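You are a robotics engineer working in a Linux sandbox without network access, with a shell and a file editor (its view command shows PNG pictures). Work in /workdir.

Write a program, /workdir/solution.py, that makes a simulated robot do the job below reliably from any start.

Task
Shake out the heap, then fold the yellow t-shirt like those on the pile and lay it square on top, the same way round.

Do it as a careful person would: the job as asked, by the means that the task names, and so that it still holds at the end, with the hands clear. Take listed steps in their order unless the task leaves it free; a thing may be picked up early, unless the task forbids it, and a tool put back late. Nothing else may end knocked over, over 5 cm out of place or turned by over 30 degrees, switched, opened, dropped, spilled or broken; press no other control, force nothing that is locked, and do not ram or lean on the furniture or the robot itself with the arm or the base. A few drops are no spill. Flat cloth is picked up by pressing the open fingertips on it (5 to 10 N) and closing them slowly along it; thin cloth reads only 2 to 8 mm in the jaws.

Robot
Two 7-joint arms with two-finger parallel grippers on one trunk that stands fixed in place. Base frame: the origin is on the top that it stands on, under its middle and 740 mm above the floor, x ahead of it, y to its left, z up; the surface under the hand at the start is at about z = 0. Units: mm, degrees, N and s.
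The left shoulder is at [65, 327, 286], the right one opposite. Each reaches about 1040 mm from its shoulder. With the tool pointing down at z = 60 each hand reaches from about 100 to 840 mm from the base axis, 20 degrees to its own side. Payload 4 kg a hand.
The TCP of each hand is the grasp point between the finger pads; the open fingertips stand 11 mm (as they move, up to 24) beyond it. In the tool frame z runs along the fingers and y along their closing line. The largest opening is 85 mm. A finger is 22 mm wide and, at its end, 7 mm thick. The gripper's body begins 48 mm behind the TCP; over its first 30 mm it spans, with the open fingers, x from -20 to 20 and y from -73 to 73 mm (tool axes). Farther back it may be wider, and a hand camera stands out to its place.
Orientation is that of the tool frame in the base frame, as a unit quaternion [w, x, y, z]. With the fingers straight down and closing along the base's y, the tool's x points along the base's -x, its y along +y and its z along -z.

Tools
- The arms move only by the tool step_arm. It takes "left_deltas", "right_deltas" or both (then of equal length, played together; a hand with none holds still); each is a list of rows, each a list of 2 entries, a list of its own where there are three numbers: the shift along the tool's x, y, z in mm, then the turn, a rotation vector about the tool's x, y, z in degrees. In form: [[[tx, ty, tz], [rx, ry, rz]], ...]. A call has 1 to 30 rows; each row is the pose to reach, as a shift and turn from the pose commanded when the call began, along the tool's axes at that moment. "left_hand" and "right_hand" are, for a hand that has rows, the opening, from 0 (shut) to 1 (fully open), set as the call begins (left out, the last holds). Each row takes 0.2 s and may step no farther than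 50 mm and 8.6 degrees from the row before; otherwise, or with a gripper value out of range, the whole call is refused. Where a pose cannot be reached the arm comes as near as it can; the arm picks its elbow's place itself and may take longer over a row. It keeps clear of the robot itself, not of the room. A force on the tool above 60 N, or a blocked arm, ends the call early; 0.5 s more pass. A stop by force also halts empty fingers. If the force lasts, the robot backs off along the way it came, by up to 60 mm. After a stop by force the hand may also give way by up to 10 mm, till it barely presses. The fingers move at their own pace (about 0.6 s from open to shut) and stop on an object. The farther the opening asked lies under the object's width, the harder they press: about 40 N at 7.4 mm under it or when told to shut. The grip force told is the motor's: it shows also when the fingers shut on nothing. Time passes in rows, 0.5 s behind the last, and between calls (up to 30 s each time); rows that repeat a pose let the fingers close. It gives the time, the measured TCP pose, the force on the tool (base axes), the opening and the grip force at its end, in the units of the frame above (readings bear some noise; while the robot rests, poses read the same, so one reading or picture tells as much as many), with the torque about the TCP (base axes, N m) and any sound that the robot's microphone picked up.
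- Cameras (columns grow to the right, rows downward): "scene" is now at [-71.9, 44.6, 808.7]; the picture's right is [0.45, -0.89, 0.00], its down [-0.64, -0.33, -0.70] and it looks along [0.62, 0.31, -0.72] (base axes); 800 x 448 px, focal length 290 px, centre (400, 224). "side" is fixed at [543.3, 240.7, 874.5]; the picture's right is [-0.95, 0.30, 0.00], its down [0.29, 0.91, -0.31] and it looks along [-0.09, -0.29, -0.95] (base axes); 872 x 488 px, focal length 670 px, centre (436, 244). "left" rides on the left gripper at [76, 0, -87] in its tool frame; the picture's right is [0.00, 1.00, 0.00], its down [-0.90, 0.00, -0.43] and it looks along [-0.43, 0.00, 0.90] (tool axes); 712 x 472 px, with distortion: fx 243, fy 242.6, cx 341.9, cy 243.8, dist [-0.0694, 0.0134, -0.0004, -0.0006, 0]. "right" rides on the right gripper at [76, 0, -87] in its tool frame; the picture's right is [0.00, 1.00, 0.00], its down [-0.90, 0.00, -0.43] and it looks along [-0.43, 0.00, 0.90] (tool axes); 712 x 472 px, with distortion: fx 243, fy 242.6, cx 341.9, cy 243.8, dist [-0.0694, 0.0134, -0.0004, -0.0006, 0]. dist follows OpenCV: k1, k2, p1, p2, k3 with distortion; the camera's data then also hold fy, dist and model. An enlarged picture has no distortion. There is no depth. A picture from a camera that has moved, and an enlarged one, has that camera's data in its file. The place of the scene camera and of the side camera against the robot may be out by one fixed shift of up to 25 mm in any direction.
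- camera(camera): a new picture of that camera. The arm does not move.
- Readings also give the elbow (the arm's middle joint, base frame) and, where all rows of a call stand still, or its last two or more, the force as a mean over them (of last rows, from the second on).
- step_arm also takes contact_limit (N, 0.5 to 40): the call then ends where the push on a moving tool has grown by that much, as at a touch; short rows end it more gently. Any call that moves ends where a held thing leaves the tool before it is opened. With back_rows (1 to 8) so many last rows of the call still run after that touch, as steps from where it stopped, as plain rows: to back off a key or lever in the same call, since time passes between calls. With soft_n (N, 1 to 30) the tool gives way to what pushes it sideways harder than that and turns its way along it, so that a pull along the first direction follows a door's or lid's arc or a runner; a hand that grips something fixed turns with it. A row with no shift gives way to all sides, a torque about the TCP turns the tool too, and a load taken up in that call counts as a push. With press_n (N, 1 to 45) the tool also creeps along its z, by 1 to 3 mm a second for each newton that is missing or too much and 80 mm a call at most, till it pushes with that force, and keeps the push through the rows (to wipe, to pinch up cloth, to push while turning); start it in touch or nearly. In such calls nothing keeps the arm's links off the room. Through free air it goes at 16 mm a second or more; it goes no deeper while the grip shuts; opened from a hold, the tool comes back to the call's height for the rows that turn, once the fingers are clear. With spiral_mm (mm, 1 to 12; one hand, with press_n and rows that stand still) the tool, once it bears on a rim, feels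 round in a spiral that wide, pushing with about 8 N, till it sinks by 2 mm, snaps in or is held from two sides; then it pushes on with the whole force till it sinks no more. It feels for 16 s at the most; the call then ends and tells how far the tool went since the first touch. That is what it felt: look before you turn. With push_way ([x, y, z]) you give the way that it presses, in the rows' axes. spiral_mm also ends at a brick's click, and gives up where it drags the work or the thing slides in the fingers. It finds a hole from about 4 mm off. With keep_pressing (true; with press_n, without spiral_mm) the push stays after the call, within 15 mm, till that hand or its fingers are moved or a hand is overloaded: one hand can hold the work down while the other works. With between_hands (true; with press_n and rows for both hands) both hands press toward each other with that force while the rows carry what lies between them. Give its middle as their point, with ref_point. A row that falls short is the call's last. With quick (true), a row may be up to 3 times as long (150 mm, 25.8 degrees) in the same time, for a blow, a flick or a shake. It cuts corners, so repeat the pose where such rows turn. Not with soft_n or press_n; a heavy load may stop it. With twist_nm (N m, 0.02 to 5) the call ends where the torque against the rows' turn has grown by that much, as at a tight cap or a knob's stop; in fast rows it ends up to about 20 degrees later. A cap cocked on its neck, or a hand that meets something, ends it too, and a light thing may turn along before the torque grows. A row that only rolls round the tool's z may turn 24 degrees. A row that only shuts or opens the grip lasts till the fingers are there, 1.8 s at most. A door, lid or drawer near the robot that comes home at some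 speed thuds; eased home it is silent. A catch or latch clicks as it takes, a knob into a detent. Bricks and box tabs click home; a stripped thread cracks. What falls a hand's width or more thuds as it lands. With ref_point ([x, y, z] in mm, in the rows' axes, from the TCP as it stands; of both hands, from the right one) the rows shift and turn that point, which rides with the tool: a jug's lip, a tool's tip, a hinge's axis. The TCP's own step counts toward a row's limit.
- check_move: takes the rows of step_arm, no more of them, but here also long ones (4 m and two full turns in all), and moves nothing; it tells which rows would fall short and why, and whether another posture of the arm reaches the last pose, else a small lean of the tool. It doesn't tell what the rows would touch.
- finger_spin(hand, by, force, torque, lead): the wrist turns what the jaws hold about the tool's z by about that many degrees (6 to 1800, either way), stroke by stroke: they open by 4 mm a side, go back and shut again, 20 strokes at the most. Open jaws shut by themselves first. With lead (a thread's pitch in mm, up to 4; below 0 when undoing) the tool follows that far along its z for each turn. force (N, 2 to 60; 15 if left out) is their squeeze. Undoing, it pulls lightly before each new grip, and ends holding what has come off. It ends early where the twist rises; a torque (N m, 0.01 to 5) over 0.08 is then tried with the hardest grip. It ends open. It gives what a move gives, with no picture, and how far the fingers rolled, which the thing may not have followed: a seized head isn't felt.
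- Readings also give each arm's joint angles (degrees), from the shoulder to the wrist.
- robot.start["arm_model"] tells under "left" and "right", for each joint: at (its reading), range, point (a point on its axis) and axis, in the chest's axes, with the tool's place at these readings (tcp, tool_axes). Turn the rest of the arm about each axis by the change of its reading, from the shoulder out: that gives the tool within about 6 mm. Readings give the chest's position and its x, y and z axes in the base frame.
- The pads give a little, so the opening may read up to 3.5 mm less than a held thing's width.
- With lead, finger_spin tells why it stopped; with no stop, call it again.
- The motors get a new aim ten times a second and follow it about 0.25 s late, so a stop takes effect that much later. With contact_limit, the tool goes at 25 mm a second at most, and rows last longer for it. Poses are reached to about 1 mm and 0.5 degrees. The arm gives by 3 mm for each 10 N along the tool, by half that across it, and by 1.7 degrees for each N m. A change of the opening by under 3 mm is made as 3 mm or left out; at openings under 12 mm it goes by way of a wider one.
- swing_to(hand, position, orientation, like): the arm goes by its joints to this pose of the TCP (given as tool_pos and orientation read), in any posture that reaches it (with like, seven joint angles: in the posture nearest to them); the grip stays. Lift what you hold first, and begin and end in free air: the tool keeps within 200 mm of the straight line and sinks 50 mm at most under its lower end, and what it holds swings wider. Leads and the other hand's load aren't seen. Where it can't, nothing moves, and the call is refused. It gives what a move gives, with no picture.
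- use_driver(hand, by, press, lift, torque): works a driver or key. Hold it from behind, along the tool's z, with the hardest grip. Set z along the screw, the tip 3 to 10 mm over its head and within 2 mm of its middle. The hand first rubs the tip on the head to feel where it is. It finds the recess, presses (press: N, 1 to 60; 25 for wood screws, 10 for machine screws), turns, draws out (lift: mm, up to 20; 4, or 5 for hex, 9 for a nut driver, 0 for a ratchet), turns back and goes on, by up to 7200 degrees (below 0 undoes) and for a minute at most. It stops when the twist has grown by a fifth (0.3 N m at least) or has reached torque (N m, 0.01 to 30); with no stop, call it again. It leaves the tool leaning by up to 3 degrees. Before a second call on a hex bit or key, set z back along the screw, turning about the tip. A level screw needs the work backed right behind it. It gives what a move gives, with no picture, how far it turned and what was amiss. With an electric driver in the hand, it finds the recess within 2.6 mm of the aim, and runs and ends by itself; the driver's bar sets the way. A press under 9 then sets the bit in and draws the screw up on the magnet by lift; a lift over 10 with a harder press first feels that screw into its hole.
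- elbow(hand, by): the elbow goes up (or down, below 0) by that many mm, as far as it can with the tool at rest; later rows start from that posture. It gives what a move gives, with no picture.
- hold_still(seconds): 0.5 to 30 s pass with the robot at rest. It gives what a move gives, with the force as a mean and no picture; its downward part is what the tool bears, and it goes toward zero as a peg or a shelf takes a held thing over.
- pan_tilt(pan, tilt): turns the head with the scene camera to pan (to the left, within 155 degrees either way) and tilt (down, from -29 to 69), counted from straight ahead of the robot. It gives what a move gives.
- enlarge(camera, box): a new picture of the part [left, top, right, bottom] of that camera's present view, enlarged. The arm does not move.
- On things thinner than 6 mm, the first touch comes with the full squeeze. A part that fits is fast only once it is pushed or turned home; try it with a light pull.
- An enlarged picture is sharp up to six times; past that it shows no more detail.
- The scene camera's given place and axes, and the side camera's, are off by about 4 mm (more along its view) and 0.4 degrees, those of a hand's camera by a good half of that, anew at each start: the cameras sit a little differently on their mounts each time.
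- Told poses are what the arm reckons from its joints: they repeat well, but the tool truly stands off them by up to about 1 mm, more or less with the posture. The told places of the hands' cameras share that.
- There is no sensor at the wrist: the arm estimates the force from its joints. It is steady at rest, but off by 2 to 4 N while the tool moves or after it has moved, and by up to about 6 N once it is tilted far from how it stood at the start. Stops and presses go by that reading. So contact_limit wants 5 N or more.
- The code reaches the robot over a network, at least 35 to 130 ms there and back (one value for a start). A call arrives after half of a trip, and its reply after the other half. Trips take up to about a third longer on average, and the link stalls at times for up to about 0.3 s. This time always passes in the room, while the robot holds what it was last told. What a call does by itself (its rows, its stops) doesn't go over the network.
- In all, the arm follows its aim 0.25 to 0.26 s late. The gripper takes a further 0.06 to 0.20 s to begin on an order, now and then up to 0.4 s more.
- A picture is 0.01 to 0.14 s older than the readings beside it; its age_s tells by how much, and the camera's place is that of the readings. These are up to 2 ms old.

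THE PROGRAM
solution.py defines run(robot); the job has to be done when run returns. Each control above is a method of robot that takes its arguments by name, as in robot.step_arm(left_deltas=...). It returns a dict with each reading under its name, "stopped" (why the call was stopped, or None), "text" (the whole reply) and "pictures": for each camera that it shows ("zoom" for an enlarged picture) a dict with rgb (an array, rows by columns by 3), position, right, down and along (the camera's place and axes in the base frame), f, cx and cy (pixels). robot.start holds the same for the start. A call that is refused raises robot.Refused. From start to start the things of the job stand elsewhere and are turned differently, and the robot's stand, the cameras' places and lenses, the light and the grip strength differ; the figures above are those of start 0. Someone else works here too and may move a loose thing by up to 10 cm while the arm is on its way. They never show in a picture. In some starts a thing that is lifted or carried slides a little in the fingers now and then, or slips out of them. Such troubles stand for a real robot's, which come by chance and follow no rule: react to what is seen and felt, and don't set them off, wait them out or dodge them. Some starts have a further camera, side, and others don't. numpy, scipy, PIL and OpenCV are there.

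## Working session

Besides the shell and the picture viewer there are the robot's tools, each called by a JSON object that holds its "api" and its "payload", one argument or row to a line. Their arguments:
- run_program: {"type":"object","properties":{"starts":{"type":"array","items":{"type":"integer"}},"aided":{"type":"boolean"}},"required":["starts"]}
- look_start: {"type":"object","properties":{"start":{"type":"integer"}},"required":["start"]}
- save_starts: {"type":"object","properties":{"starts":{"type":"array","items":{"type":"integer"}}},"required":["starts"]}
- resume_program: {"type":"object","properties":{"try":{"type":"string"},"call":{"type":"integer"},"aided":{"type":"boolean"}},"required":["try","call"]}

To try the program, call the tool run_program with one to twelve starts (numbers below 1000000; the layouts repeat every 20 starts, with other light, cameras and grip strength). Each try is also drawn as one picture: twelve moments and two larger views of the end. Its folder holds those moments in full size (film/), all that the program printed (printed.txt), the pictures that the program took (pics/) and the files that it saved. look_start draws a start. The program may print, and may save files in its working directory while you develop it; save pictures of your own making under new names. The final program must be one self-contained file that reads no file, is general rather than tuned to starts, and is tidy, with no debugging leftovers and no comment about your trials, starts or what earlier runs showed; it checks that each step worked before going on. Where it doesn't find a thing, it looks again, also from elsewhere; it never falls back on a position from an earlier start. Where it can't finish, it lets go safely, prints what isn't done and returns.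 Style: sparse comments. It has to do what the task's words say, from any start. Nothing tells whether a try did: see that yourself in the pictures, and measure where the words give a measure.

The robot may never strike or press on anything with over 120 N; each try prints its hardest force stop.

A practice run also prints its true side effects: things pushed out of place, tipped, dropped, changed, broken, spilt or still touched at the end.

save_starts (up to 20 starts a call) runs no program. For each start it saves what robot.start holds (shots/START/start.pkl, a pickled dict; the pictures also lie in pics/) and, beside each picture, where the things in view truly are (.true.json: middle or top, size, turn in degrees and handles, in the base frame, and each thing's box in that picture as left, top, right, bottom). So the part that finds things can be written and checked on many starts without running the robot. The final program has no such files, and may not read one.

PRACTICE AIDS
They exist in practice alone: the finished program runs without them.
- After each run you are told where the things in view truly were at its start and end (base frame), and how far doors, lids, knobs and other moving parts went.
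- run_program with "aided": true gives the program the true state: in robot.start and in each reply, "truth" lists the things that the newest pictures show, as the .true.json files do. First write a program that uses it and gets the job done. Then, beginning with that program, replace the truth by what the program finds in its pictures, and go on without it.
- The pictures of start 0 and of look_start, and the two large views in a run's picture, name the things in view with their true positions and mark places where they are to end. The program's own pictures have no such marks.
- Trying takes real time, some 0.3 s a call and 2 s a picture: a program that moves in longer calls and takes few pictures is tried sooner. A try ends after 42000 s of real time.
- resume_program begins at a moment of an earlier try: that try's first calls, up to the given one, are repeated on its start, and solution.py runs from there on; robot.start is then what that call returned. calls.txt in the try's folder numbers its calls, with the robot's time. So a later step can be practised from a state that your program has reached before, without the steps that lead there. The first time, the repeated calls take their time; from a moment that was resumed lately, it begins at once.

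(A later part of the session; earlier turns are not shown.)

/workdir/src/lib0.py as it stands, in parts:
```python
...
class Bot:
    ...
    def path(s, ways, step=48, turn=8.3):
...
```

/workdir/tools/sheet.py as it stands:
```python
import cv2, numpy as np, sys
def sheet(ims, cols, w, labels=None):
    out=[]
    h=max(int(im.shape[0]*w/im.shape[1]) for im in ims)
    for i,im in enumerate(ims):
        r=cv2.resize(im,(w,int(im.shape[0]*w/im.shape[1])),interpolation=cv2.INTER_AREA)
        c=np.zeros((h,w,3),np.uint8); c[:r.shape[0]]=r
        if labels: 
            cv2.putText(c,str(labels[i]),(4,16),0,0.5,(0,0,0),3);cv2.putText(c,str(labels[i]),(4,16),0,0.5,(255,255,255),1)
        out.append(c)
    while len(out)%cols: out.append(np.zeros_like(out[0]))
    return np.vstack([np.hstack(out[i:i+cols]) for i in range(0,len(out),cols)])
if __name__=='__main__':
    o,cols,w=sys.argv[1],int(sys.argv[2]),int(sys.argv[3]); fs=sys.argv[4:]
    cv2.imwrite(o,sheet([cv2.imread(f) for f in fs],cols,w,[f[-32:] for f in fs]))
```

```bash
cd /workdir && python - <<'E'
import sys,glob,cv2; sys.path.insert(0,'tools')
from sheet import sheet
ims=[];lab=[]
for s in (224,230,238,233,239):
    fs=sorted(glob.glob(f'runs/017_start{s}/pics/*side.png'))[1:7]
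    for f in fs: ims.append(cv2.resize(cv2.imread(f),None,fx=.38,fy=.38,interpolation=cv2.INTER_AREA)); lab.append(f'{s} {f[-12:-9]}')
cv2.imwrite('v/a.png',sheet(ims,6,ims[0].shape[1],lab))
E
for s in 224 230 238 233 239; do grep -B1 "camera side" runs/017_start$s/log.txt | head -18 | grep -v "^--" | sed -E 's/ F\[[^]]*\]//g; s/ q\[[^]]*\]//g; s/ C \[.*//' | cut -c1-170; echo; done
```

```text
  #20 t=44.1 shake_out/take_tail 10 L[432. 503. 354.] w84.7 R[ 221. -399.  415.] w5.1  
  #21 camera side truth [[206, -355, 167], [256, -408, 260], [144, -388, 138], [279, -396, 97]] [148, -440, 167] 0.12 423.0
  #22 t=48.3 shake_out/take_tail 14 R[480.  49. 135.] w5.1  
  #23 camera side truth [[379, -6, 2], [472, -45, 26], [312, -106, 1], [424, -111, 3]] [330, -100, 18] 0.22 143.0
  #25 t=52.9 shake_out/take_tail 7 L[432. 503. 353.] w84.7 R[ 314. -182.  304.] w85.3  
  #26 camera side truth [[379, -5, 2], [472, -46, 23], [313, -99, 1], [424, -110, 3]] [333, -91, 17] 0.25 59.0
  #34 t=65.7 shake_out/take_tail 14 L[432. 504. 355.] w84.7 R[488. 148. 608.] w4.8  
  #35 camera side truth [[478, 180, 212], [538, 183, 96], [450, 144, 209], [533, 153, 540]] [513, 120, 477] 0.12 615.0
  #36 t=70.1 shake_out/take_tail 15 R[ 283. -311.  234.] w4.4  
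  #37 camera side truth [[336, -155, 3], [475, 35, 10], [346, -177, 1], [305, -317, 144]] [269, -329, 76] 0.32 229.0
  #38 t=72.9 shake_out/take_tail 7 L[376.  20. 302.] w84.7 R[ 280. -311.  233.] w4.4  
  #39 camera side truth [[336, -155, 3], [475, 35, 10], [346, -177, 1], [301, -317, 143]] [266, -328, 75] 0.32 228.0
  #49 t=95.5 spread/shake 14 L[552. 157. 438.] w2.7 R[ 551. -377.  438.] w4.4  
  #50 camera side truth [[670, -43, 206], [552, 165, 427], [653, -74, 183], [583, -368, 352]] [569, -316, 301] 0.25 435.0

  #20 t=44.8 shake_out/take_tail 15 L[431. 503. 354.] w85.1 R[ 228. -369.  412.] w6.4  
  #21 camera side truth [[230, -323, 152], [259, -387, 249], [139, -351, 175], [288, -375, 79]] [131, -399, 170] 0.13 426.0
  #22 t=48.4 shake_out/take_tail 14 R[277. 147. 131.] w6.4  
  #23 camera side truth [[255, 56, 1], [292, 56, 30], [184, 18, 1], [360, -25, 1]] [173, -38, 10] 0.24 145.0
  #25 t=53.6 shake_out/take_tail 7 L[432. 503. 353.] w85.1 R[ 219. -129.  304.] w84.8  
  #26 camera side truth [[255, 56, 1], [291, 57, 30], [184, 18, 1], [360, -25, 1]] [174, -37, 9] 0.27 72.0
  #35 t=67.4 shake_out/take_tail 16 L[431. 503. 355.] w85.1 R[618. 107. 606.] w4.0  
  #36 camera side truth [[656, 178, 244], [757, 168, 119], [623, 211, 209], [650, 105, 568]] [640, 92, 459] 0.14 618.0
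  #37 t=71.0 shake_out/take_tail 15 R[160. -98. 232.] w4.0  
  #38 camera side truth [[290, -29, 2], [496, -6, 2], [281, 36, 1], [170, -106, 173]] [161, -98, 52] 0.28 232.0
  #39 t=72.9 shake_out/take_tail 6 L[403.  68. 305.] w85.1 R[158. -99. 234.] w4.0  
  #40 camera side truth [[290, -29, 2], [496, -6, 2], [281, 36, 1], [172, -109, 175]] [161, -99, 54] 0.28 235.0
  #49 t=95.9 spread/shake 14 L[507. 234. 439.] w4.0 R[ 554. -296.  440.] w4.0  
  #50 camera side truth [[660, 40, 224], [506, 243, 418], [651, 35, 191], [571, -272, 379]] [589, -217, 282] 0.29 440.0

  #20 t=43.5 shake_out/take_tail 13 L[432. 503. 354.] w85.3 R[ 232. -282.  411.] w4.3  
  #21 camera side truth [[255, -253, 141], [259, -319, 252], [142, -301, 146], [287, -319, 89]] [150, -349, 164] 0.12 418.0
  #22 t=47.8 shake_out/take_tail 14 R[320. 232. 136.] w4.3  
  #23 camera side truth [[307, 124, 1], [346, 133, 39], [198, 50, 1], [389, 58, 1]] [198, 57, 17] 0.25 143.0
  #25 t=52.5 shake_out/take_tail 8 L[431. 503. 354.] w85.3 R[249. -46. 303.] w85.3  
  #26 camera side truth [[307, 124, 1], [349, 142, 37], [198, 53, 1], [388, 58, 1]] [198, 60, 16] 0.29 56.0
  #34 t=65.7 shake_out/take_tail 14 L[431. 503. 354.] w85.3 R[568. 180. 606.] w4.3  
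  #35 camera side truth [[610, 215, 250], [665, 247, 119], [593, 271, 200], [590, 183, 580]] [573, 160, 455] 0.14 621.0
  #36 t=69.5 shake_out/take_tail 15 R[ 154. -108.  232.] w4.3  
  #37 camera side truth [[279, -32, 2], [436, 76, 2], [295, 28, 1], [166, -115, 180]] [157, -116, 47] 0.25 233.0
  #38 t=72.2 shake_out/take_tail 6 L[371. 110. 303.] w85.3 R[ 154. -107.  234.] w4.3  
  #39 camera side truth [[279, -32, 2], [436, 76, 2], [295, 28, 1], [166, -115, 182]] [159, -117, 50] 0.25 235.0
  #48 t=94.8 spread/shake 14 L[478. 334. 439.] w2.3 R[ 524. -196.  439.] w4.1  
  #49 camera side truth [[530, 129, 185], [485, 343, 411], [439, 109, 125], [536, -188, 388]] [499, -130, 259] 0.21 440.0

  #20 t=44.1 shake_out/take_tail 13 L[432. 503. 354.] w85.1 R[ 139. -160.  415.] w5.0  
  #21 camera side truth [[78, -197, 163], [120, -133, 258], [137, -242, 177], [56, -130, 93]] [221, -231, 166] 0.12 429.0
  #22 t=48.2 shake_out/take_tail 14 R[538. 173. 134.] w5.0  
  #23 camera side truth [[383, 53, 3], [468, 142, 9], [447, 8, 34], [303, 110, 5]] [492, -8, 4] 0.2 149.0
  #25 t=53.0 shake_out/take_tail 10 L[432. 503. 354.] w85.1 R[322. -20. 304.] w84.8  
  #26 camera side truth [[376, 58, 8], [467, 142, 7], [452, 15, 37], [306, 109, 4]] [492, -7, 4] 0.24 60.0
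  #33 t=62.5 shake_out/take_tail 13 L[432. 504. 354.] w85.1 R[594. 149. 607.] w3.6  
  #34 camera side truth [[566, 126, 255], [672, 109, 90], [653, 186, 127], [596, 156, 580]] [569, 162, 380] 0.13 617.0
  #35 t=66.8 shake_out/take_tail 15 R[162. -98. 233.] w3.6  
  #36 camera side truth [[256, -74, 2], [399, -20, 1], [409, 85, 1], [147, -106, 212]] [199, -48, 16] 0.26 232.0
  #37 t=69.4 shake_out/take_tail 6 L[389.  93. 304.] w85.1 R[ 159. -101.  233.] w3.6  
  #38 camera side truth [[256, -74, 2], [399, -20, 1], [409, 85, 1], [144, -109, 212]] [198, -48, 16] 0.26 232.0
  #47 t=90.5 spread/shake 14 L[672. 364. 440.] w5.3 R[517. -77. 438.] w3.6  
  #48 camera side truth [[621, 154, 153], [688, 357, 341], [670, 358, 206], [515, -94, 417]] [580, 94, 233] 0.15 442.0

  #20 t=39.6 shake_out/take_tail 8 L[590. 380. 414.] w4.2 R[ 432. -503.  354.] w85.1  
  #21 camera side truth [[597, 437, 199], [609, 378, 253], [528, 453, 128], [675, 416, 131]] [569, 333, 131] 0.13 418.0
  #22 t=43.0 shake_out/take_tail 14 L[192.  45. 132.] w4.2  
  #23 camera side truth [[295, 174, 20], [280, 85, 19], [285, 249, 1], [384, 192, 19]] [332, 132, 6] 0.24 135.0
  #25 t=47.8 shake_out/take_tail 10 L[433. 502. 352.] w85.1 R[342. 148. 304.] w85.1  
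  #26 camera side truth [[295, 173, 19], [278, 83, 18], [285, 249, 1], [387, 194, 17]] [332, 132, 6] 0.27 51.0
  #34 t=59.2 shake_out/take_tail 11 L[431. 504. 353.] w85.1 R[482. 264. 604.] w3.4  
  #35 camera side truth [[527, 316, 241], [460, 335, 154], [524, 338, 521], [497, 280, 618]] [510, 337, 441] 0.09 618.0
  #36 t=63.0 shake_out/take_tail 15 R[ 157. -120.  234.] w3.4  
  #37 camera side truth [[225, -33, 28], [233, 27, 11], [164, -70, 146], [173, -101, 226]] [150, -71, 81] 0.17 235.0
  #38 t=65.8 shake_out/take_tail 7 L[315. 160. 302.] w85.1 R[ 156. -119.  235.] w3.4  
  #39 camera side truth [[225, -33, 28], [233, 27, 11], [165, -69, 148], [172, -101, 227]] [149, -70, 81] 0.17 236.0
  #43 t=73.1 shake_out/take_tail 6 L[432. 504. 354.] w85.1 R[ 200. -230.  415.] w3.0  
  #44 camera side truth [[178, -249, 50], [217, -175, 10], [232, -177, 2], [221, -239, 407]] [224, -170, 162] 0.12 415.0
  #45 t=76.7 shake_out/take_tail 14 R[377. 260. 135.] w3.0  
```

View /workdir/v/a.png

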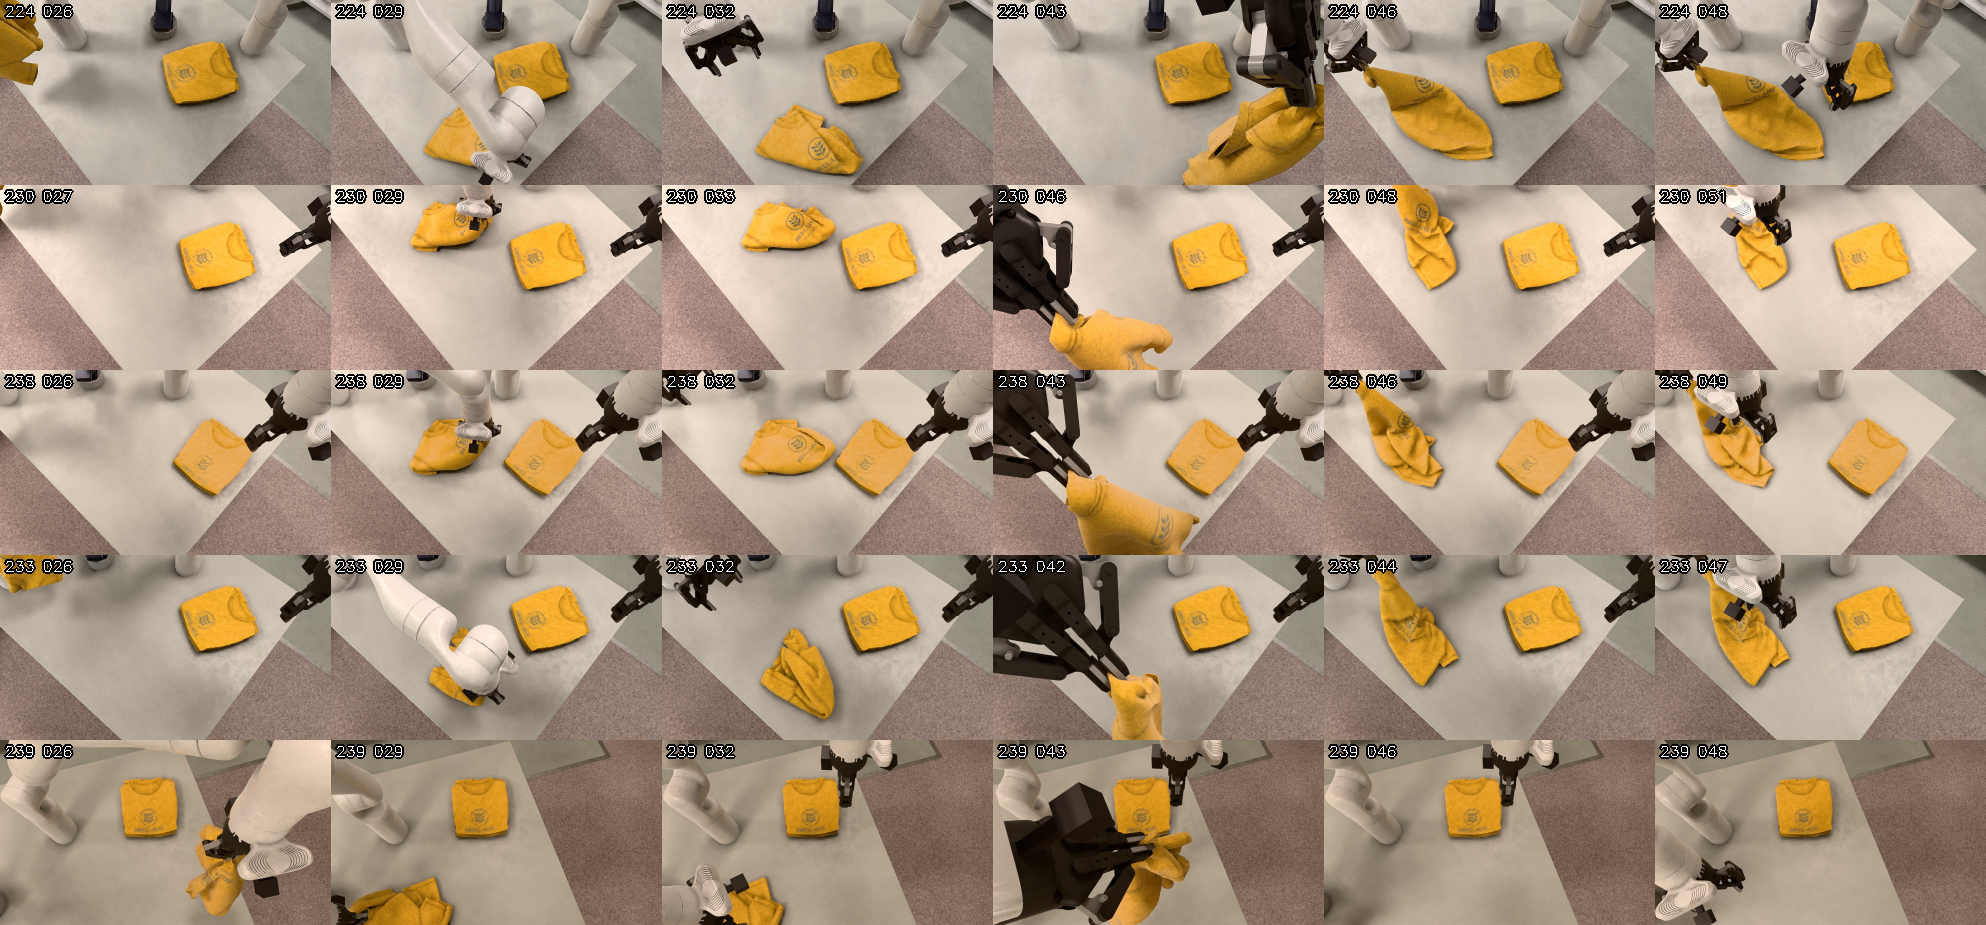

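```bash
cd /workdir && grep -n "" runs/017_start225/log.txt | awk '/pairs 16.1/{f=1} f{print; n++} n>26{exit}' | sed -E 's/ q\[[^]]*\]//g; s/ C \[.*//' | cut -c1-220; python - <<'E'
import sys,glob,cv2; sys.path.insert(0,'tools')
from sheet import sheet
ims=[];lab=[]
for f in sorted(glob.glob('runs/017_start225/pics/*.png')):
    n=int(f.split('/')[-1][:3])
    if 138<n<170: ims.append(cv2.resize(cv2.imread(f),(560,330),interpolation=cv2.INTER_AREA)); lab.append(f.split('/')[-1])
cv2.imwrite('v/a.png',sheet(ims[:6],3,560,lab))
E
python tools/landing.py $(cd runs; ls -d 017*)
```

```text
145:   pairs 16.1[159.  61.][200. 387.]1 19.2[200. 387.][-245.  361.]1 22.6[200. 387.][-135.  421.]1
146:  #114 t=209.9 settle/raise_elbow elbow R[ 519. -118.  423.] F[ 1.  3. -1.] w84.8  NOTE ['right hand out of reach, approached as far as the arm can: row 1']
147:  #115 t=211.9 take_pair/pinch 7 R[612. -31. 223.] F[2. 2. 0.] w38.3  
148:  #116 t=213.7 take_pair/pinch 5 R[611. -31.  29.] F[-0.  2. -1.] w38.3  
149:  #117 t=214.7 take_pair/pinch 2 R[612. -31.  25.] F[-0.  1.  4.] w38.3  
150:  #118 t=216.5 take_pair/pinch 3 R[613. -29.  26.] F[0. 3. 9.] w3.2  
151:  #119 t=217.3 take_pair/pinch 1 R[609. -33.  29.] F[ 0.  3. -1.] w3.2  
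152:  #120 t=221.3 spread/carry 13 L[484.  34. 538.] F[-1. -1. -2.] w2.0 R[ 613. -253.  537.] F[ 0.  3. -2.] w3.2  
153:  #121 t=223.9 spread/stretch 6 L[469.  66. 537.] F[ 1. -3. -1.] w2.0 R[ 629. -286.  536.] F[-4.  6. -2.] w3.2 STOP stopped in row 2 (right hand): the force on the tool changed by as much as was asked; the commanded 
154:  #122 t=227.4 spread/shake 14 L[472.  61. 537.] F[ 1. -2. -1.] w2.0 R[ 625. -279.  538.] F[-1.  4. -2.] w3.2  
155:  #123 camera side truth [[564, -92, 269], [497, 58, 530], [654, -272, 471], [660, -161, 76]] [659, -316, 311] 0.16 533.0
156:  #124 t=229.3 spread/stretch 5 L[466.  70. 539.] F[ 2. -4. -1.] w2.0 R[ 631. -291.  537.] F[-4.  8. -1.] w3.2 STOP stopped in row 2 (right hand): the force on the tool changed by as much as was asked; the commanded 
157:span 381
158:  #125 t=230.7 advance/spread 4 L[678. 165. 501.] F[ 1. -4. -2.] w2.0 R[ 836. -188.  496.] F[-2.  7.  0.] w3.2  
159:  #126 t=235.0 advance/spread 18 L[224. -57.  31.] F[ 1. -3.  3.] w2.0 R[ 383. -404.   32.] F[-0.  5. -1.] w3.2  
160:  #127 camera side truth [[452, -101, 2], [251, -53, 23], [424, -384, -4], [650, -111, -105]] [464, -309, -132] 0.48 27.0
161:  #128 t=237.2 spread/release 1 L[218. -57.  32.] F[ 1. -0. -0.] w36.0 R[ 382. -404.   34.] F[ 2.  2. -1.] w36.0  
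162:  #129 t=239.2 spread/release 3 L[180. -76. 127.] F[ 0. -0.  0.] w36.0 R[ 343. -420.  128.] F[ 1.  2. -0.] w36.0  
163:  #130 t=242.0 look/view 7 L[467.  31. 423.] F[-0. -0. -1.] w85.1 R[ 457. -269.  423.] F[-2.  3. -2.] w85.1  
164:  #131 camera left truth [[723, -141, -738], [585, -299, -739], [407, -405, -739], [674, -86, -735]] [481, -253, -738] 0.3 -669.0
165:  #132 camera right truth [[723, -141, -738], [585, -299, -739], [407, -405, -739], [674, -86, -735]] [481, -253, -738] 0.3 -669.0
166:   sight 7 [ 513. -131.]
167:LOST the shirt is not where it was laid
168:  #133 t=243.2 work/recover 1 L[467.  33. 424.] F[-0. -0. -1.] w85.1 R[ 457. -271.  424.] F[-2.  3. -2.] w85.1  
169:  #134 t=246.1 work/recover 7 L[431. 503. 354.] F[-1. -1. -0.] w85.1  
170:  #135 t=247.0 settle/raise_elbow elbow L[431. 503. 354.] F[-1. -1. -0.] w85.1  NOTE ['left hand out of reach, approached as far as the arm can: row 1']
171:  #136 t=249.2 work/recover 4 R[ 433. -503.  354.] F[-1.  3. -1.] w85.1  
220 0.92 [105.  19.] [-117.  430.] 484 [237. 117.][-25.   2.] | [251.  34.][ 32. -23.] [ 147. -202.][-92. -20.] | 
220 0.76 [155.  21.] [200. 387.] 420 [307. 246.][-126. -101.] | [418. -66.][-6. 16.] | 
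222 0.79 [159.  85.] [-141.  421.] 473 [288.  66.][-67. -50.] | [206. 107.][-220.  121.] [ 126. -223.][-120.    9.] | 
222 0.88 [153.  19.] [-213.  382.] 510 [226.  38.][1. 7.] | [264. 111.][19. 31.] | 
222 0.91 [200. 387.] [-213.  382.] 455 [368. 178.][-32. -39.] [ 363. -174.][-77. -22.] |  | 
222 half [140. 241.] [-140.  241.] 281 [222. 176.][-9. -6.] [ 222. -176.][-46.  13.] |  | 
224 0.93 [159.  61.] [-165.  409.] 514 [268.  54.][-23.  17.] | [225. 107.][ 12. -70.] [ 100. -231.][-39. -29.] | 
224 0.92 [135. 421.] [-165.  409.] 321 [403. 174.][-38. -57.] [ 389. -177.][-111.  -25.] | [ 83. 259.][-41. -38.] | 
224 0.92 [159.  37.] [-213.  382.] 510 [236.  33.][11. 13.] | [251. 124.][ 55. -10.] | 
224 0.89 [159.  37.] [200. 387.] 390 [309. 252.][-144. -106.] | [419. -61.][-76.  37.] | 
225 0.91 [159.  37.] [-165.  409.] 515 [258.  55.][-31.   8.] | [236.  89.][ 14. -64.] [ 100. -236.][-61.  -7.] | 
225 0.87 [135. 421.] [-165.  409.] 313 [403. 174.][-23. -64.] [ 389. -177.][-110.  147.] | [ 83. 259.][-64. -23.] | 
225 0.94 [159.  61.] [-237.  370.] 512 [235.  25.][-5. 21.] | [242. 160.][ 60. -38.] | 
226 0.93 [159.  37.] [-231.  328.] 510 [211.  -3.][27. 45.] | [263. 144.][ 64. -35.] | 
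226 0.95 [200. 387.] [-200.  387.] 395 [368. 176.][-32.   6.] [ 368. -176.][ 1. 27.] |  | 
226 half [140. 241.] [-140.  241.] 280 [222. 176.][ -3. -22.] [ 222. -176.][-21.  -9.] |  | 
230 0.94 [159.  61.] [-165.  409.] 513 [268.  54.][-30.   8.] | [225. 107.][ 36. -52.] [ 100. -231.][-62.  -4.] | 
230 0.65 [135. 421.] [-165.  409.] 310 [403. 174.][-31. -82.] [ 389. -177.][-118.  155.] | [ 83. 259.][-42. -63.] | 
231 0.97 [105.  19.] [-213.  382.] 511 [205.  70.][-26. -18.] | [289. 107.][35. 16.] | 
231 0.93 [200. 387.] [-213.  382.] 456 [368. 178.][-19. -32.] [ 363. -174.][-57. -11.] |  | 
231 half [140. 241.] [-140.  241.] 278 [222. 176.][-19.  -9.] [ 222. -176.][-17.   9.] |  | 
233 0.91 [159. 157.] [-237.  370.] 470 [111. 314.][-60. -65.] [278.   4.][-48.   3.] | [169. 225.][-2. -4.] | 
233 0.72 [159. 133.] [-213.  382.] 483 [ 82. 312.][  20. -102.] [278.  19.][-140.   52.] | [188. 192.][-182.   65.] | 
233 0.82 [171. 406.] [-159.  163.] 402 [311. -32.][-52. -18.] [ 102. -315.][-31.  90.] | [ 93. 218.][-81. -29.] [ 163. -182.][-40.  92.] | 
233 0.82 [155.  21.] [-159.  163.] 360 [ 137. -121.][-45.  33.] | [294. 133.][ 50. -12.] [  90. -319.][108. 168.] | 
233 0.93 [155.  21.] [200. 387.] 400 [307. 246.][-15. -73.] | [418. -66.][-51. -95.] | 
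233 0.92 [155.  21.] [-155.   21.] 326  | [283. 248.][  90. -139.] [ 283. -248.][-45.  68.] | 
233 half [140. 241.] [-140.  241.] 282 [222. 176.][-46. -43.] [ 222. -176.][-42.  18.] |  | 
234 0.92 [159.  61.] [-165.  409.] 513 [268.  54.][-58.   2.] | [225. 107.][  7. -51.] [ 100. -231.][-71. -43.] | 
234 0.76 [135. 421.] [-165.  409.] 295 [403. 174.][-21. -65.] [ 389. -177.][-122.   48.] | [ 83. 259.][-14.  -9.] | 
236 0.91 [153.  19.] [-189.  397.] 474 [238.  48.][-74. -13.] | [255.  93.][ 28. -92.] | 
236 0.89 [245. 361.] [-189.  397.] 407 [346. 179.][-118. -110.] [ 376. -172.][30. 59.] |  | 
236 0.98 [123. 430.] [159.  37.] 368 [ 318. -204.][-10.   6.] | [96. 79.][-108.  -17.] [360. 125.][-36. -24.] | 
236 0.93 [155.  21.] [-155.   21.] 326  | [283. 248.][-35. -51.] [ 283. -248.][45. 55.] | 
236 half [140. 241.] [-140.  241.] 280 [222. 176.][-15.  -2.] [ 222. -176.][-51.  10.] |  | 
238 0.95 [159.  37.] [-165.  409.] 512 [258.  55.][-32.  22.] | [236.  89.][ 40. -32.] [ 100. -236.][-81. -13.] | 
238 0.85 [135. 421.] [-165.  409.] 306 [403. 174.][-12. -70.] [ 389. -177.][-140.   93.] | [ 83. 259.][-12. -30.] | 
238 0.93 [153.  19.] [-243.  352.] 511 [207.  19.][-156.    4.] | [275. 136.][ 65. -34.] | 
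238 0.76 [159.  37.] [-117.  430.] 512 [276.  78.][-75. -37.] | [218.  57.][-186.   98.] [ 150. -228.][-131.  -34.] | 
238 0.93 [240. 346.] [-159.  187.] 427 [279.  27.][-45. -93.] [ 148. -300.][-61.  96.] | [ 140. -247.][ 57. 177.] | 
239 0.93 [240. 346.] [-159.  163.] 470 [269.  17.][-15. -30.] [ 122. -303.][-10. 120.] | [ 164. -234.][13. 12.] | 
239 0.6 [159. 157.] [-165.  409.] 368 [ 94. 315.][ -87. -116.] [311.  37.][-202. -135.] | [167. 174.][ 149. -116.] [ 100. -218.][ 23. 203.] | 
239 0.97 [243. 367.] [-159.   43.] 511 [225. -24.][-74. -36.] | [ 255. -152.][36. -9.] | 
239 0.96 [-200.  387.] [-159.   43.] 362 [ 309. -256.][-19.  13.] | [418.  57.][-62.  62.] | 
239 half [140. 241.] [-140.  241.] 279 [222. 176.][-19.   2.] [ 222. -176.][-38.  35.] |  | 
```

View /workdir/v/a.png

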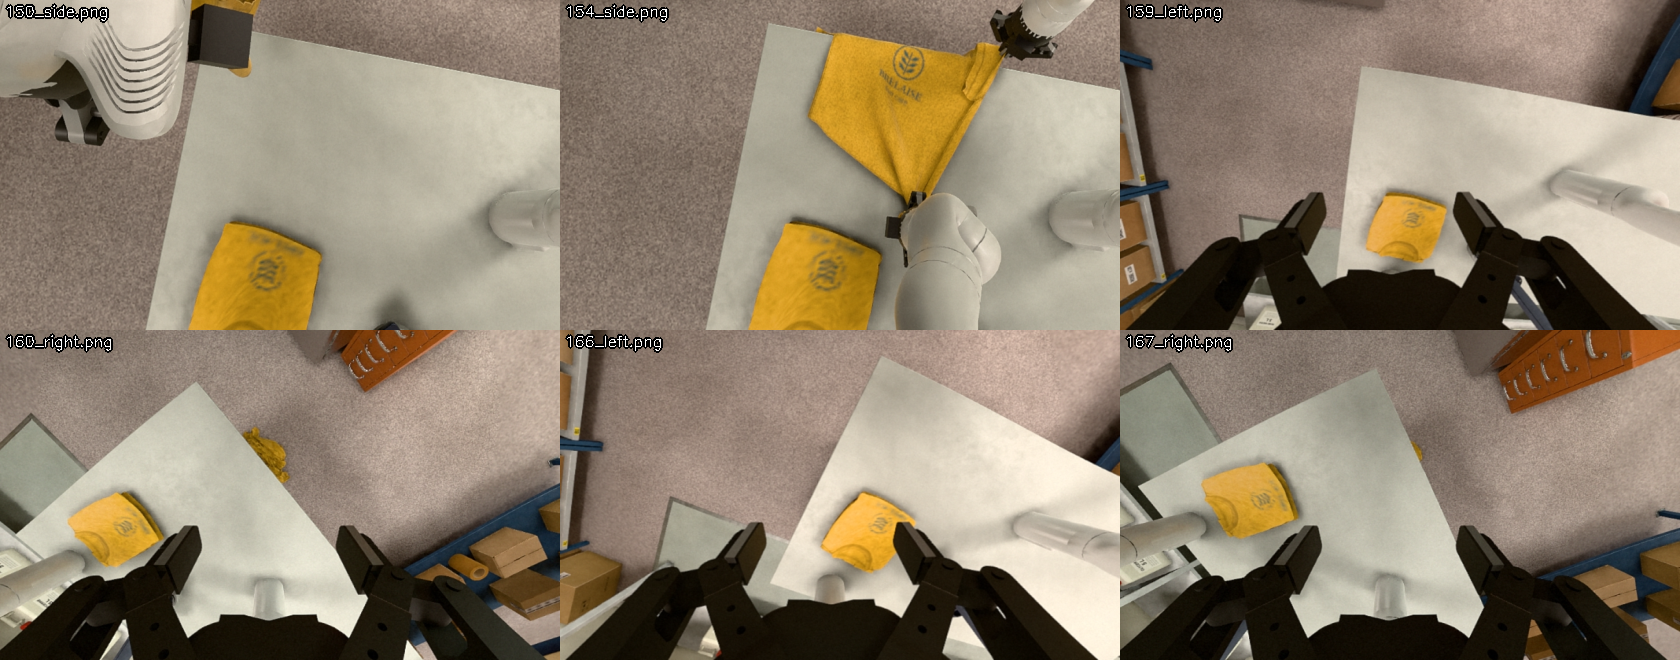

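```bash
cd /workdir && wc -l src/*.py && cat src/head.py src/devlog.py src/vision.py
```

```text
    38 src/devlog.py
    13 src/e2.py
    96 src/e3.py
    21 src/e4.py
    30 src/expbase.py
    39 src/head.py
   642 src/job.py
    83 src/lib0.py
   226 src/motion.py
   188 src/room.py
   262 src/shirt.py
   150 src/vision.py
    33 src/xh.py
    33 src/xh2.py
    42 src/xk.py
    43 src/xq.py
  1939 total
import collections
import itertools

import cv2
import numpy as np
from scipy import ndimage as ndi, optimize, stats
from scipy.spatial.transform import Rotation as Rot

UP = np.array([0.0, 0.0, 1.0])


def vec(*parts):
    return np.hstack(parts).astype(float)


def norm(v):
    return np.linalg.norm(v, axis=-1)


def unit(v):
    return np.asarray(v, float) / (norm(v) + 1e-9)


def way(degrees):
    return np.array([np.cos(np.radians(degrees)), np.sin(np.radians(degrees))])


def bearing(v):
    return np.degrees(np.arctan2(v[1], v[0]))


def across(v):
    return np.array([-v[1], v[0]])


def wrap(degrees, span=360.0):
    return (degrees + span / 2) % span - span / 2


import time, pickle, sys, traceback
np.set_printoptions(precision=0, suppress=True, linewidth=200)
LOGFILE = None; SNAP = True
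def log(*a):
    global LOGFILE
    LOGFILE = LOGFILE or open('log.txt', 'w')
    print(*a, file=LOGFILE, flush=True)
class Logged:
    def __init__(s, robot):
        s.r = robot; s.start = robot.start; s.Refused = robot.Refused; s.t0 = time.time(); s.n = 0; s.truth = None; s.P_ = None
        s.keep(robot.start)
    def keep(s, r):
        T = [t for t in r.get('truth') or [] if 'own_corners' in t]
        if T: s.truth = T[0]
        P = [(np.round(t['centre'][:2]).tolist(), t.get('yaw')) for t in r.get('truth') or [] if t['name'].startswith('folded') and t['centre'][2] > 20]
        if P and P != getattr(s, 'P_', None): s.P_ = P; log('   TRUE PILE', P)
        return bool(T)
    def __getattr__(s, name):
        def call(**kw):
            L = getattr(s.r, name)(**kw); s.n += 1
            who = [f.name for f in traceback.extract_stack()[:-1] if f.name[0] not in '<_' and f.name not in ('move', 'picture', 'call', 'run', 'swing', 'go')][-2:]
            if name in ('camera', 'enlarge'):
                if s.keep(L): log(f"  #{s.n} {name} {kw['camera']} truth", np.array(s.truth['own_corners']).astype(int).tolist(), np.array(s.truth['neck']).astype(int).tolist(), s.truth['lies_open'], s.truth['top_z'], 'C', np.array(s.truth['corners']).astype(int).tolist())
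                else: log(f"  #{s.n} {name} {kw['camera']}")
            elif name == 'check_move': log(f"  #{s.n} check", {k: v for k, v in L.items() if k != 'pictures'})
            elif 'time' in L:
                ex = [l for l in L['text'].split('\n') if not l.startswith(('left_', 'right_', 'chest', 'head', 'time', 'left joints', 'right joints'))]
                n = len(kw.get('left_deltas') or kw.get('right_deltas') or [])
                hs = [h for h in ('left', 'right') if h + '_deltas' in kw or kw.get('hand') == h]
                log(f"  #{s.n} t={L['time']} {'/'.join(who)} {name if name != 'step_arm' else n}", *[f"{h[0].upper()}{vec(L[h+'_tool_pos'])} F{vec(L[h+'_ft_force'])} w{L[h+'_grip_width']} q{vec(L[h+'_joint angles'])}" for h in hs], 'STOP ' + str(L['stopped']) if L['stopped'] else '', 'NOTE ' + str(ex) if ex else '')
                if SNAP and name == 'step_arm' and (who[-1] in ('spread', 'shake', 'stack', 'take_tail') and n > 4):
                    for c in ['side' if 'side' in s.start['pictures'] else 'scene'] + (hs[:1] if who[-1] == 'stack' else []): s.camera(camera=c)
            return L
        return call
DUMPS = [0]
def dump(sight):
    im = np.dstack([sight.known * 90 + sight.ink * 160, sight.known * 90 + sight.cloth * 120 - sight.ink * 200, sight.known * 90 + sight.cloth * 160 - sight.ink * 200]).clip(0, 255).astype(np.uint8)
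    DUMPS[0] += 1; cv2.imwrite(f'sight{DUMPS[0]:02d}.png', np.ascontiguousarray(im[::-1, ::-1].transpose(1, 0, 2))); log('   sight', DUMPS[0], sight.grid.centre)
# ---------------------------------------------------------------- pictures

def project(pic, pts):
    d = np.asarray(pts, float) - pic['position']
    z = d @ pic['along']
    x, y = d @ pic['right'] / np.maximum(z, 1), d @ pic['down'] / np.maximum(z, 1)
    ok = z > 10
    if pic.get('dist') is not None:
        k1, k2, p1, p2, k3 = pic['dist']
        r = np.minimum(x * x + y * y, 5)
        ok &= r < 5
        s = 1 + r * (k1 + r * (k2 + r * k3))
        x, y = x * s + 2 * p1 * x * y + p2 * (r + 2 * x * x), y * s + p1 * (r + 2 * y * y) + 2 * p2 * x * y
    u, v = pic['cx'] + pic['f'] * x, pic['cy'] + pic.get('fy', pic['f']) * y
    return np.where(ok, u, -1e4), np.where(ok, v, -1e4)


def sample(pic, pts, image=None):
    """The picture's values at these places, and whether each is in view."""
    image = pic['rgb'] if image is None else image
    u, v = project(pic, pts)
    seen = (u > 1) & (v > 1) & (u < image.shape[1] - 1) & (v < image.shape[0] - 1)
    u, v = (np.clip(c - .5, -9, 9999).astype(np.float32) for c in (u, v))
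    return cv2.remap(image, u, v, cv2.INTER_LINEAR, borderMode=cv2.BORDER_REPLICATE), seen


class Grid:
    """A level raster: columns along the heading, rows along the heading plus 90 degrees."""

    def __init__(self, centre, half, res, heading=0.0):
        self.centre, self.res = np.array(centre[:2], float), res
        self.axes = np.array([way(heading), way(heading + 90)])
        self.n = int(half / res)
        k = np.arange(-self.n, self.n + 1)
        self.xy = self.place(np.stack(np.meshgrid(k, k), -1) + self.n)

    def place(self, cell):
        return self.centre + (np.asarray(cell, float) - self.n) * self.res @ self.axes

    def cell(self, xy):
        return (np.asarray(xy, float)[..., :2] - self.centre) @ self.axes.T / self.res + self.n

    def at(self, z):
        return np.dstack([self.xy, np.broadcast_to(z, self.xy.shape[:2])])

    def fill(self, polygon):
        mask = np.zeros(self.xy.shape[:2], np.uint8)
        return cv2.fillPoly(mask, [np.round(self.cell(polygon) * 8).astype(np.int32)], 1, shift=3) > 0


def disc(radius):
    n = 2 * int(round(radius)) + 1
    return cv2.getStructuringElement(cv2.MORPH_ELLIPSE, (n, n))


def morph(mask, op, radius):
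    return cv2.morphologyEx(mask.astype(np.uint8), op, disc(radius)) > 0


def hsv(rgb):
    return np.moveaxis(cv2.cvtColor(rgb.astype(np.float32) / 255, cv2.COLOR_RGB2HSV), -1, 0)


def yellow(rgb):
    hue, saturation, value = hsv(rgb)
    return (hue > 27) & (hue < 64) & (saturation > .4) & (value > .12)


def on_hand(pic):
    return pic.get('dist') is not None


def covered(pic):
    """Pixels of a hand camera's picture that its own gripper or the other arm covers."""
    rows, cols = pic['rgb'].shape[:2]
    x, y = np.meshgrid((np.arange(cols) - pic['cx']) / pic['f'], (np.arange(rows) - pic['cy']) / pic['f'])
    fingers = (np.abs(x) > .28 - .25 * (y - .1)) & (np.abs(x) < .52 + 1.6 * (y - .1)) & (y > .08)
    mask = ((fingers | (y > .55)) & on_hand(pic)).astype(np.uint8)
    for centre, radius in zip(*pic.get('other arm', ())):
        u, v = project(pic, centre)
        if u > -1e4:
            cv2.circle(mask, (int(u), int(v)), int(1.15 * radius * pic['f'] / ((centre - pic['position']) @ pic['along'])), 1, -1)
    return mask


def look_down(pic, grid, z):
    """The picture laid on a level at height z, and where it shows that level."""
    rgb, seen = sample(pic, grid.at(z))
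    hidden, _ = sample(pic, grid.at(z), covered(pic))
    return rgb, seen & (hidden == 0)


def find_table(pics):
    """The table's outline, as the outward normals of its four edges and their offsets."""
    grid = Grid((250, 0), 900, 4)
    near = norm(grid.xy - (220, 0)) < 220
    votes, slopes = [], []
    for pic in pics:
        rgb, seen = look_down(pic, grid, 0)
        seen &= ~morph(yellow(rgb), cv2.MORPH_DILATE, 4) & (norm(grid.xy - pic['position'][:2]) < 1.6 * pic['position'][2])
        if (near & seen).sum() < 300:
            continue
        log = np.log(pic['rgb'].astype(np.float32) + 10)
        grey = log.mean(2)
        grain = cv2.medianBlur(np.abs(cv2.GaussianBlur(grey, (0, 0), .7) - cv2.GaussianBlur(grey, (0, 0), 2)), 5)
        tone = np.dstack([cv2.GaussianBlur(log - grey[..., None], (0, 0), 1.2), grey * .1, np.minimum(grain, .02) * 3])
        tone = np.dstack([sample(pic, grid.at(0), tone[..., i].copy())[0] for i in range(5)])
        apart = norm(tone - np.median(tone[near & seen], axis=0))
        votes.append(np.where(seen, np.clip(2 - apart / .03, 0, 1), np.nan))
        if on_hand(pic):
            slopes.append((seen, np.gradient(ndi.gaussian_filter(tone[..., :4], (1, 1, 0)), axis=(1, 0))))
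    known = np.isfinite(votes).any(0)
    places, top = grid.xy[known], np.nanmean(np.array(votes)[:, known], 0) - .6

    def outline(heading):
        normals = np.array([way(heading + 90 * k) for k in range(4)])
        reach = places[::3] @ normals.T
        offsets, total = np.full(4, 200.0), 0
        for k in list(range(4)) * 3:
            within = np.delete(reach < offsets, k, 1).all(1)
            gain = np.cumsum(np.bincount(((reach[within, k] + 2000) / 4).astype(int), top[::3][within], 1000))
            offsets[k], total = (550 + gain[550:].argmax() + 1) * 4 - 2000, gain[550:].max()
        return total, heading, offsets

    def first_edge(heading, offsets, k):
        """The innermost straight step in tone that the hands' pictures share."""
        normals = np.array([way(heading + 90 * i) for i in range(4)])
        reach = grid.xy @ normals.T
        within = np.delete(reach < offsets - 20, k, 2).all(2) & (reach[..., k] > 200)
        steps = []
        for seen, (dx, dy) in slopes:
            line = (reach[within & seen, k] / 3).astype(int)
            slope = (dx * normals[k, 0] + dy * normals[k, 1])[within & seen]
            count = np.bincount(line, minlength=600)
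            steps.append(np.where(count > 25, norm(np.stack([np.bincount(line, s, 600) for s in slope.T], 1)) / (count + 1), np.nan))
        shared = np.isfinite(steps).sum(0) > 1
        step = np.zeros(600)
        step[shared] = np.exp(np.nanmean(np.log(np.array(steps)[:, shared] + 1e-4), 0))
        step[int(offsets[k] / 3) + 12:] = 0
        if step.max() < .003:
            return 0, offsets[k]
        first = np.argmax(step > max(.003, .5 * step.max()))
        return step.max(), (first + step[first:first + 6].argmax() + .5) * 3

    _, heading, offsets = max((outline(a) for a in np.arange(0, 90, 3.0)), key=lambda o: o[0])
    edges = {turn: np.array([first_edge(turn, offsets, k) for k in range(4)]) for turn in heading + np.arange(-3, 3.1, 1)}
    heading = max(edges, key=lambda turn: edges[turn][:, 0].sum())
    return np.array([way(heading + 90 * k) for k in range(4)]), edges[heading][:, 1]
```

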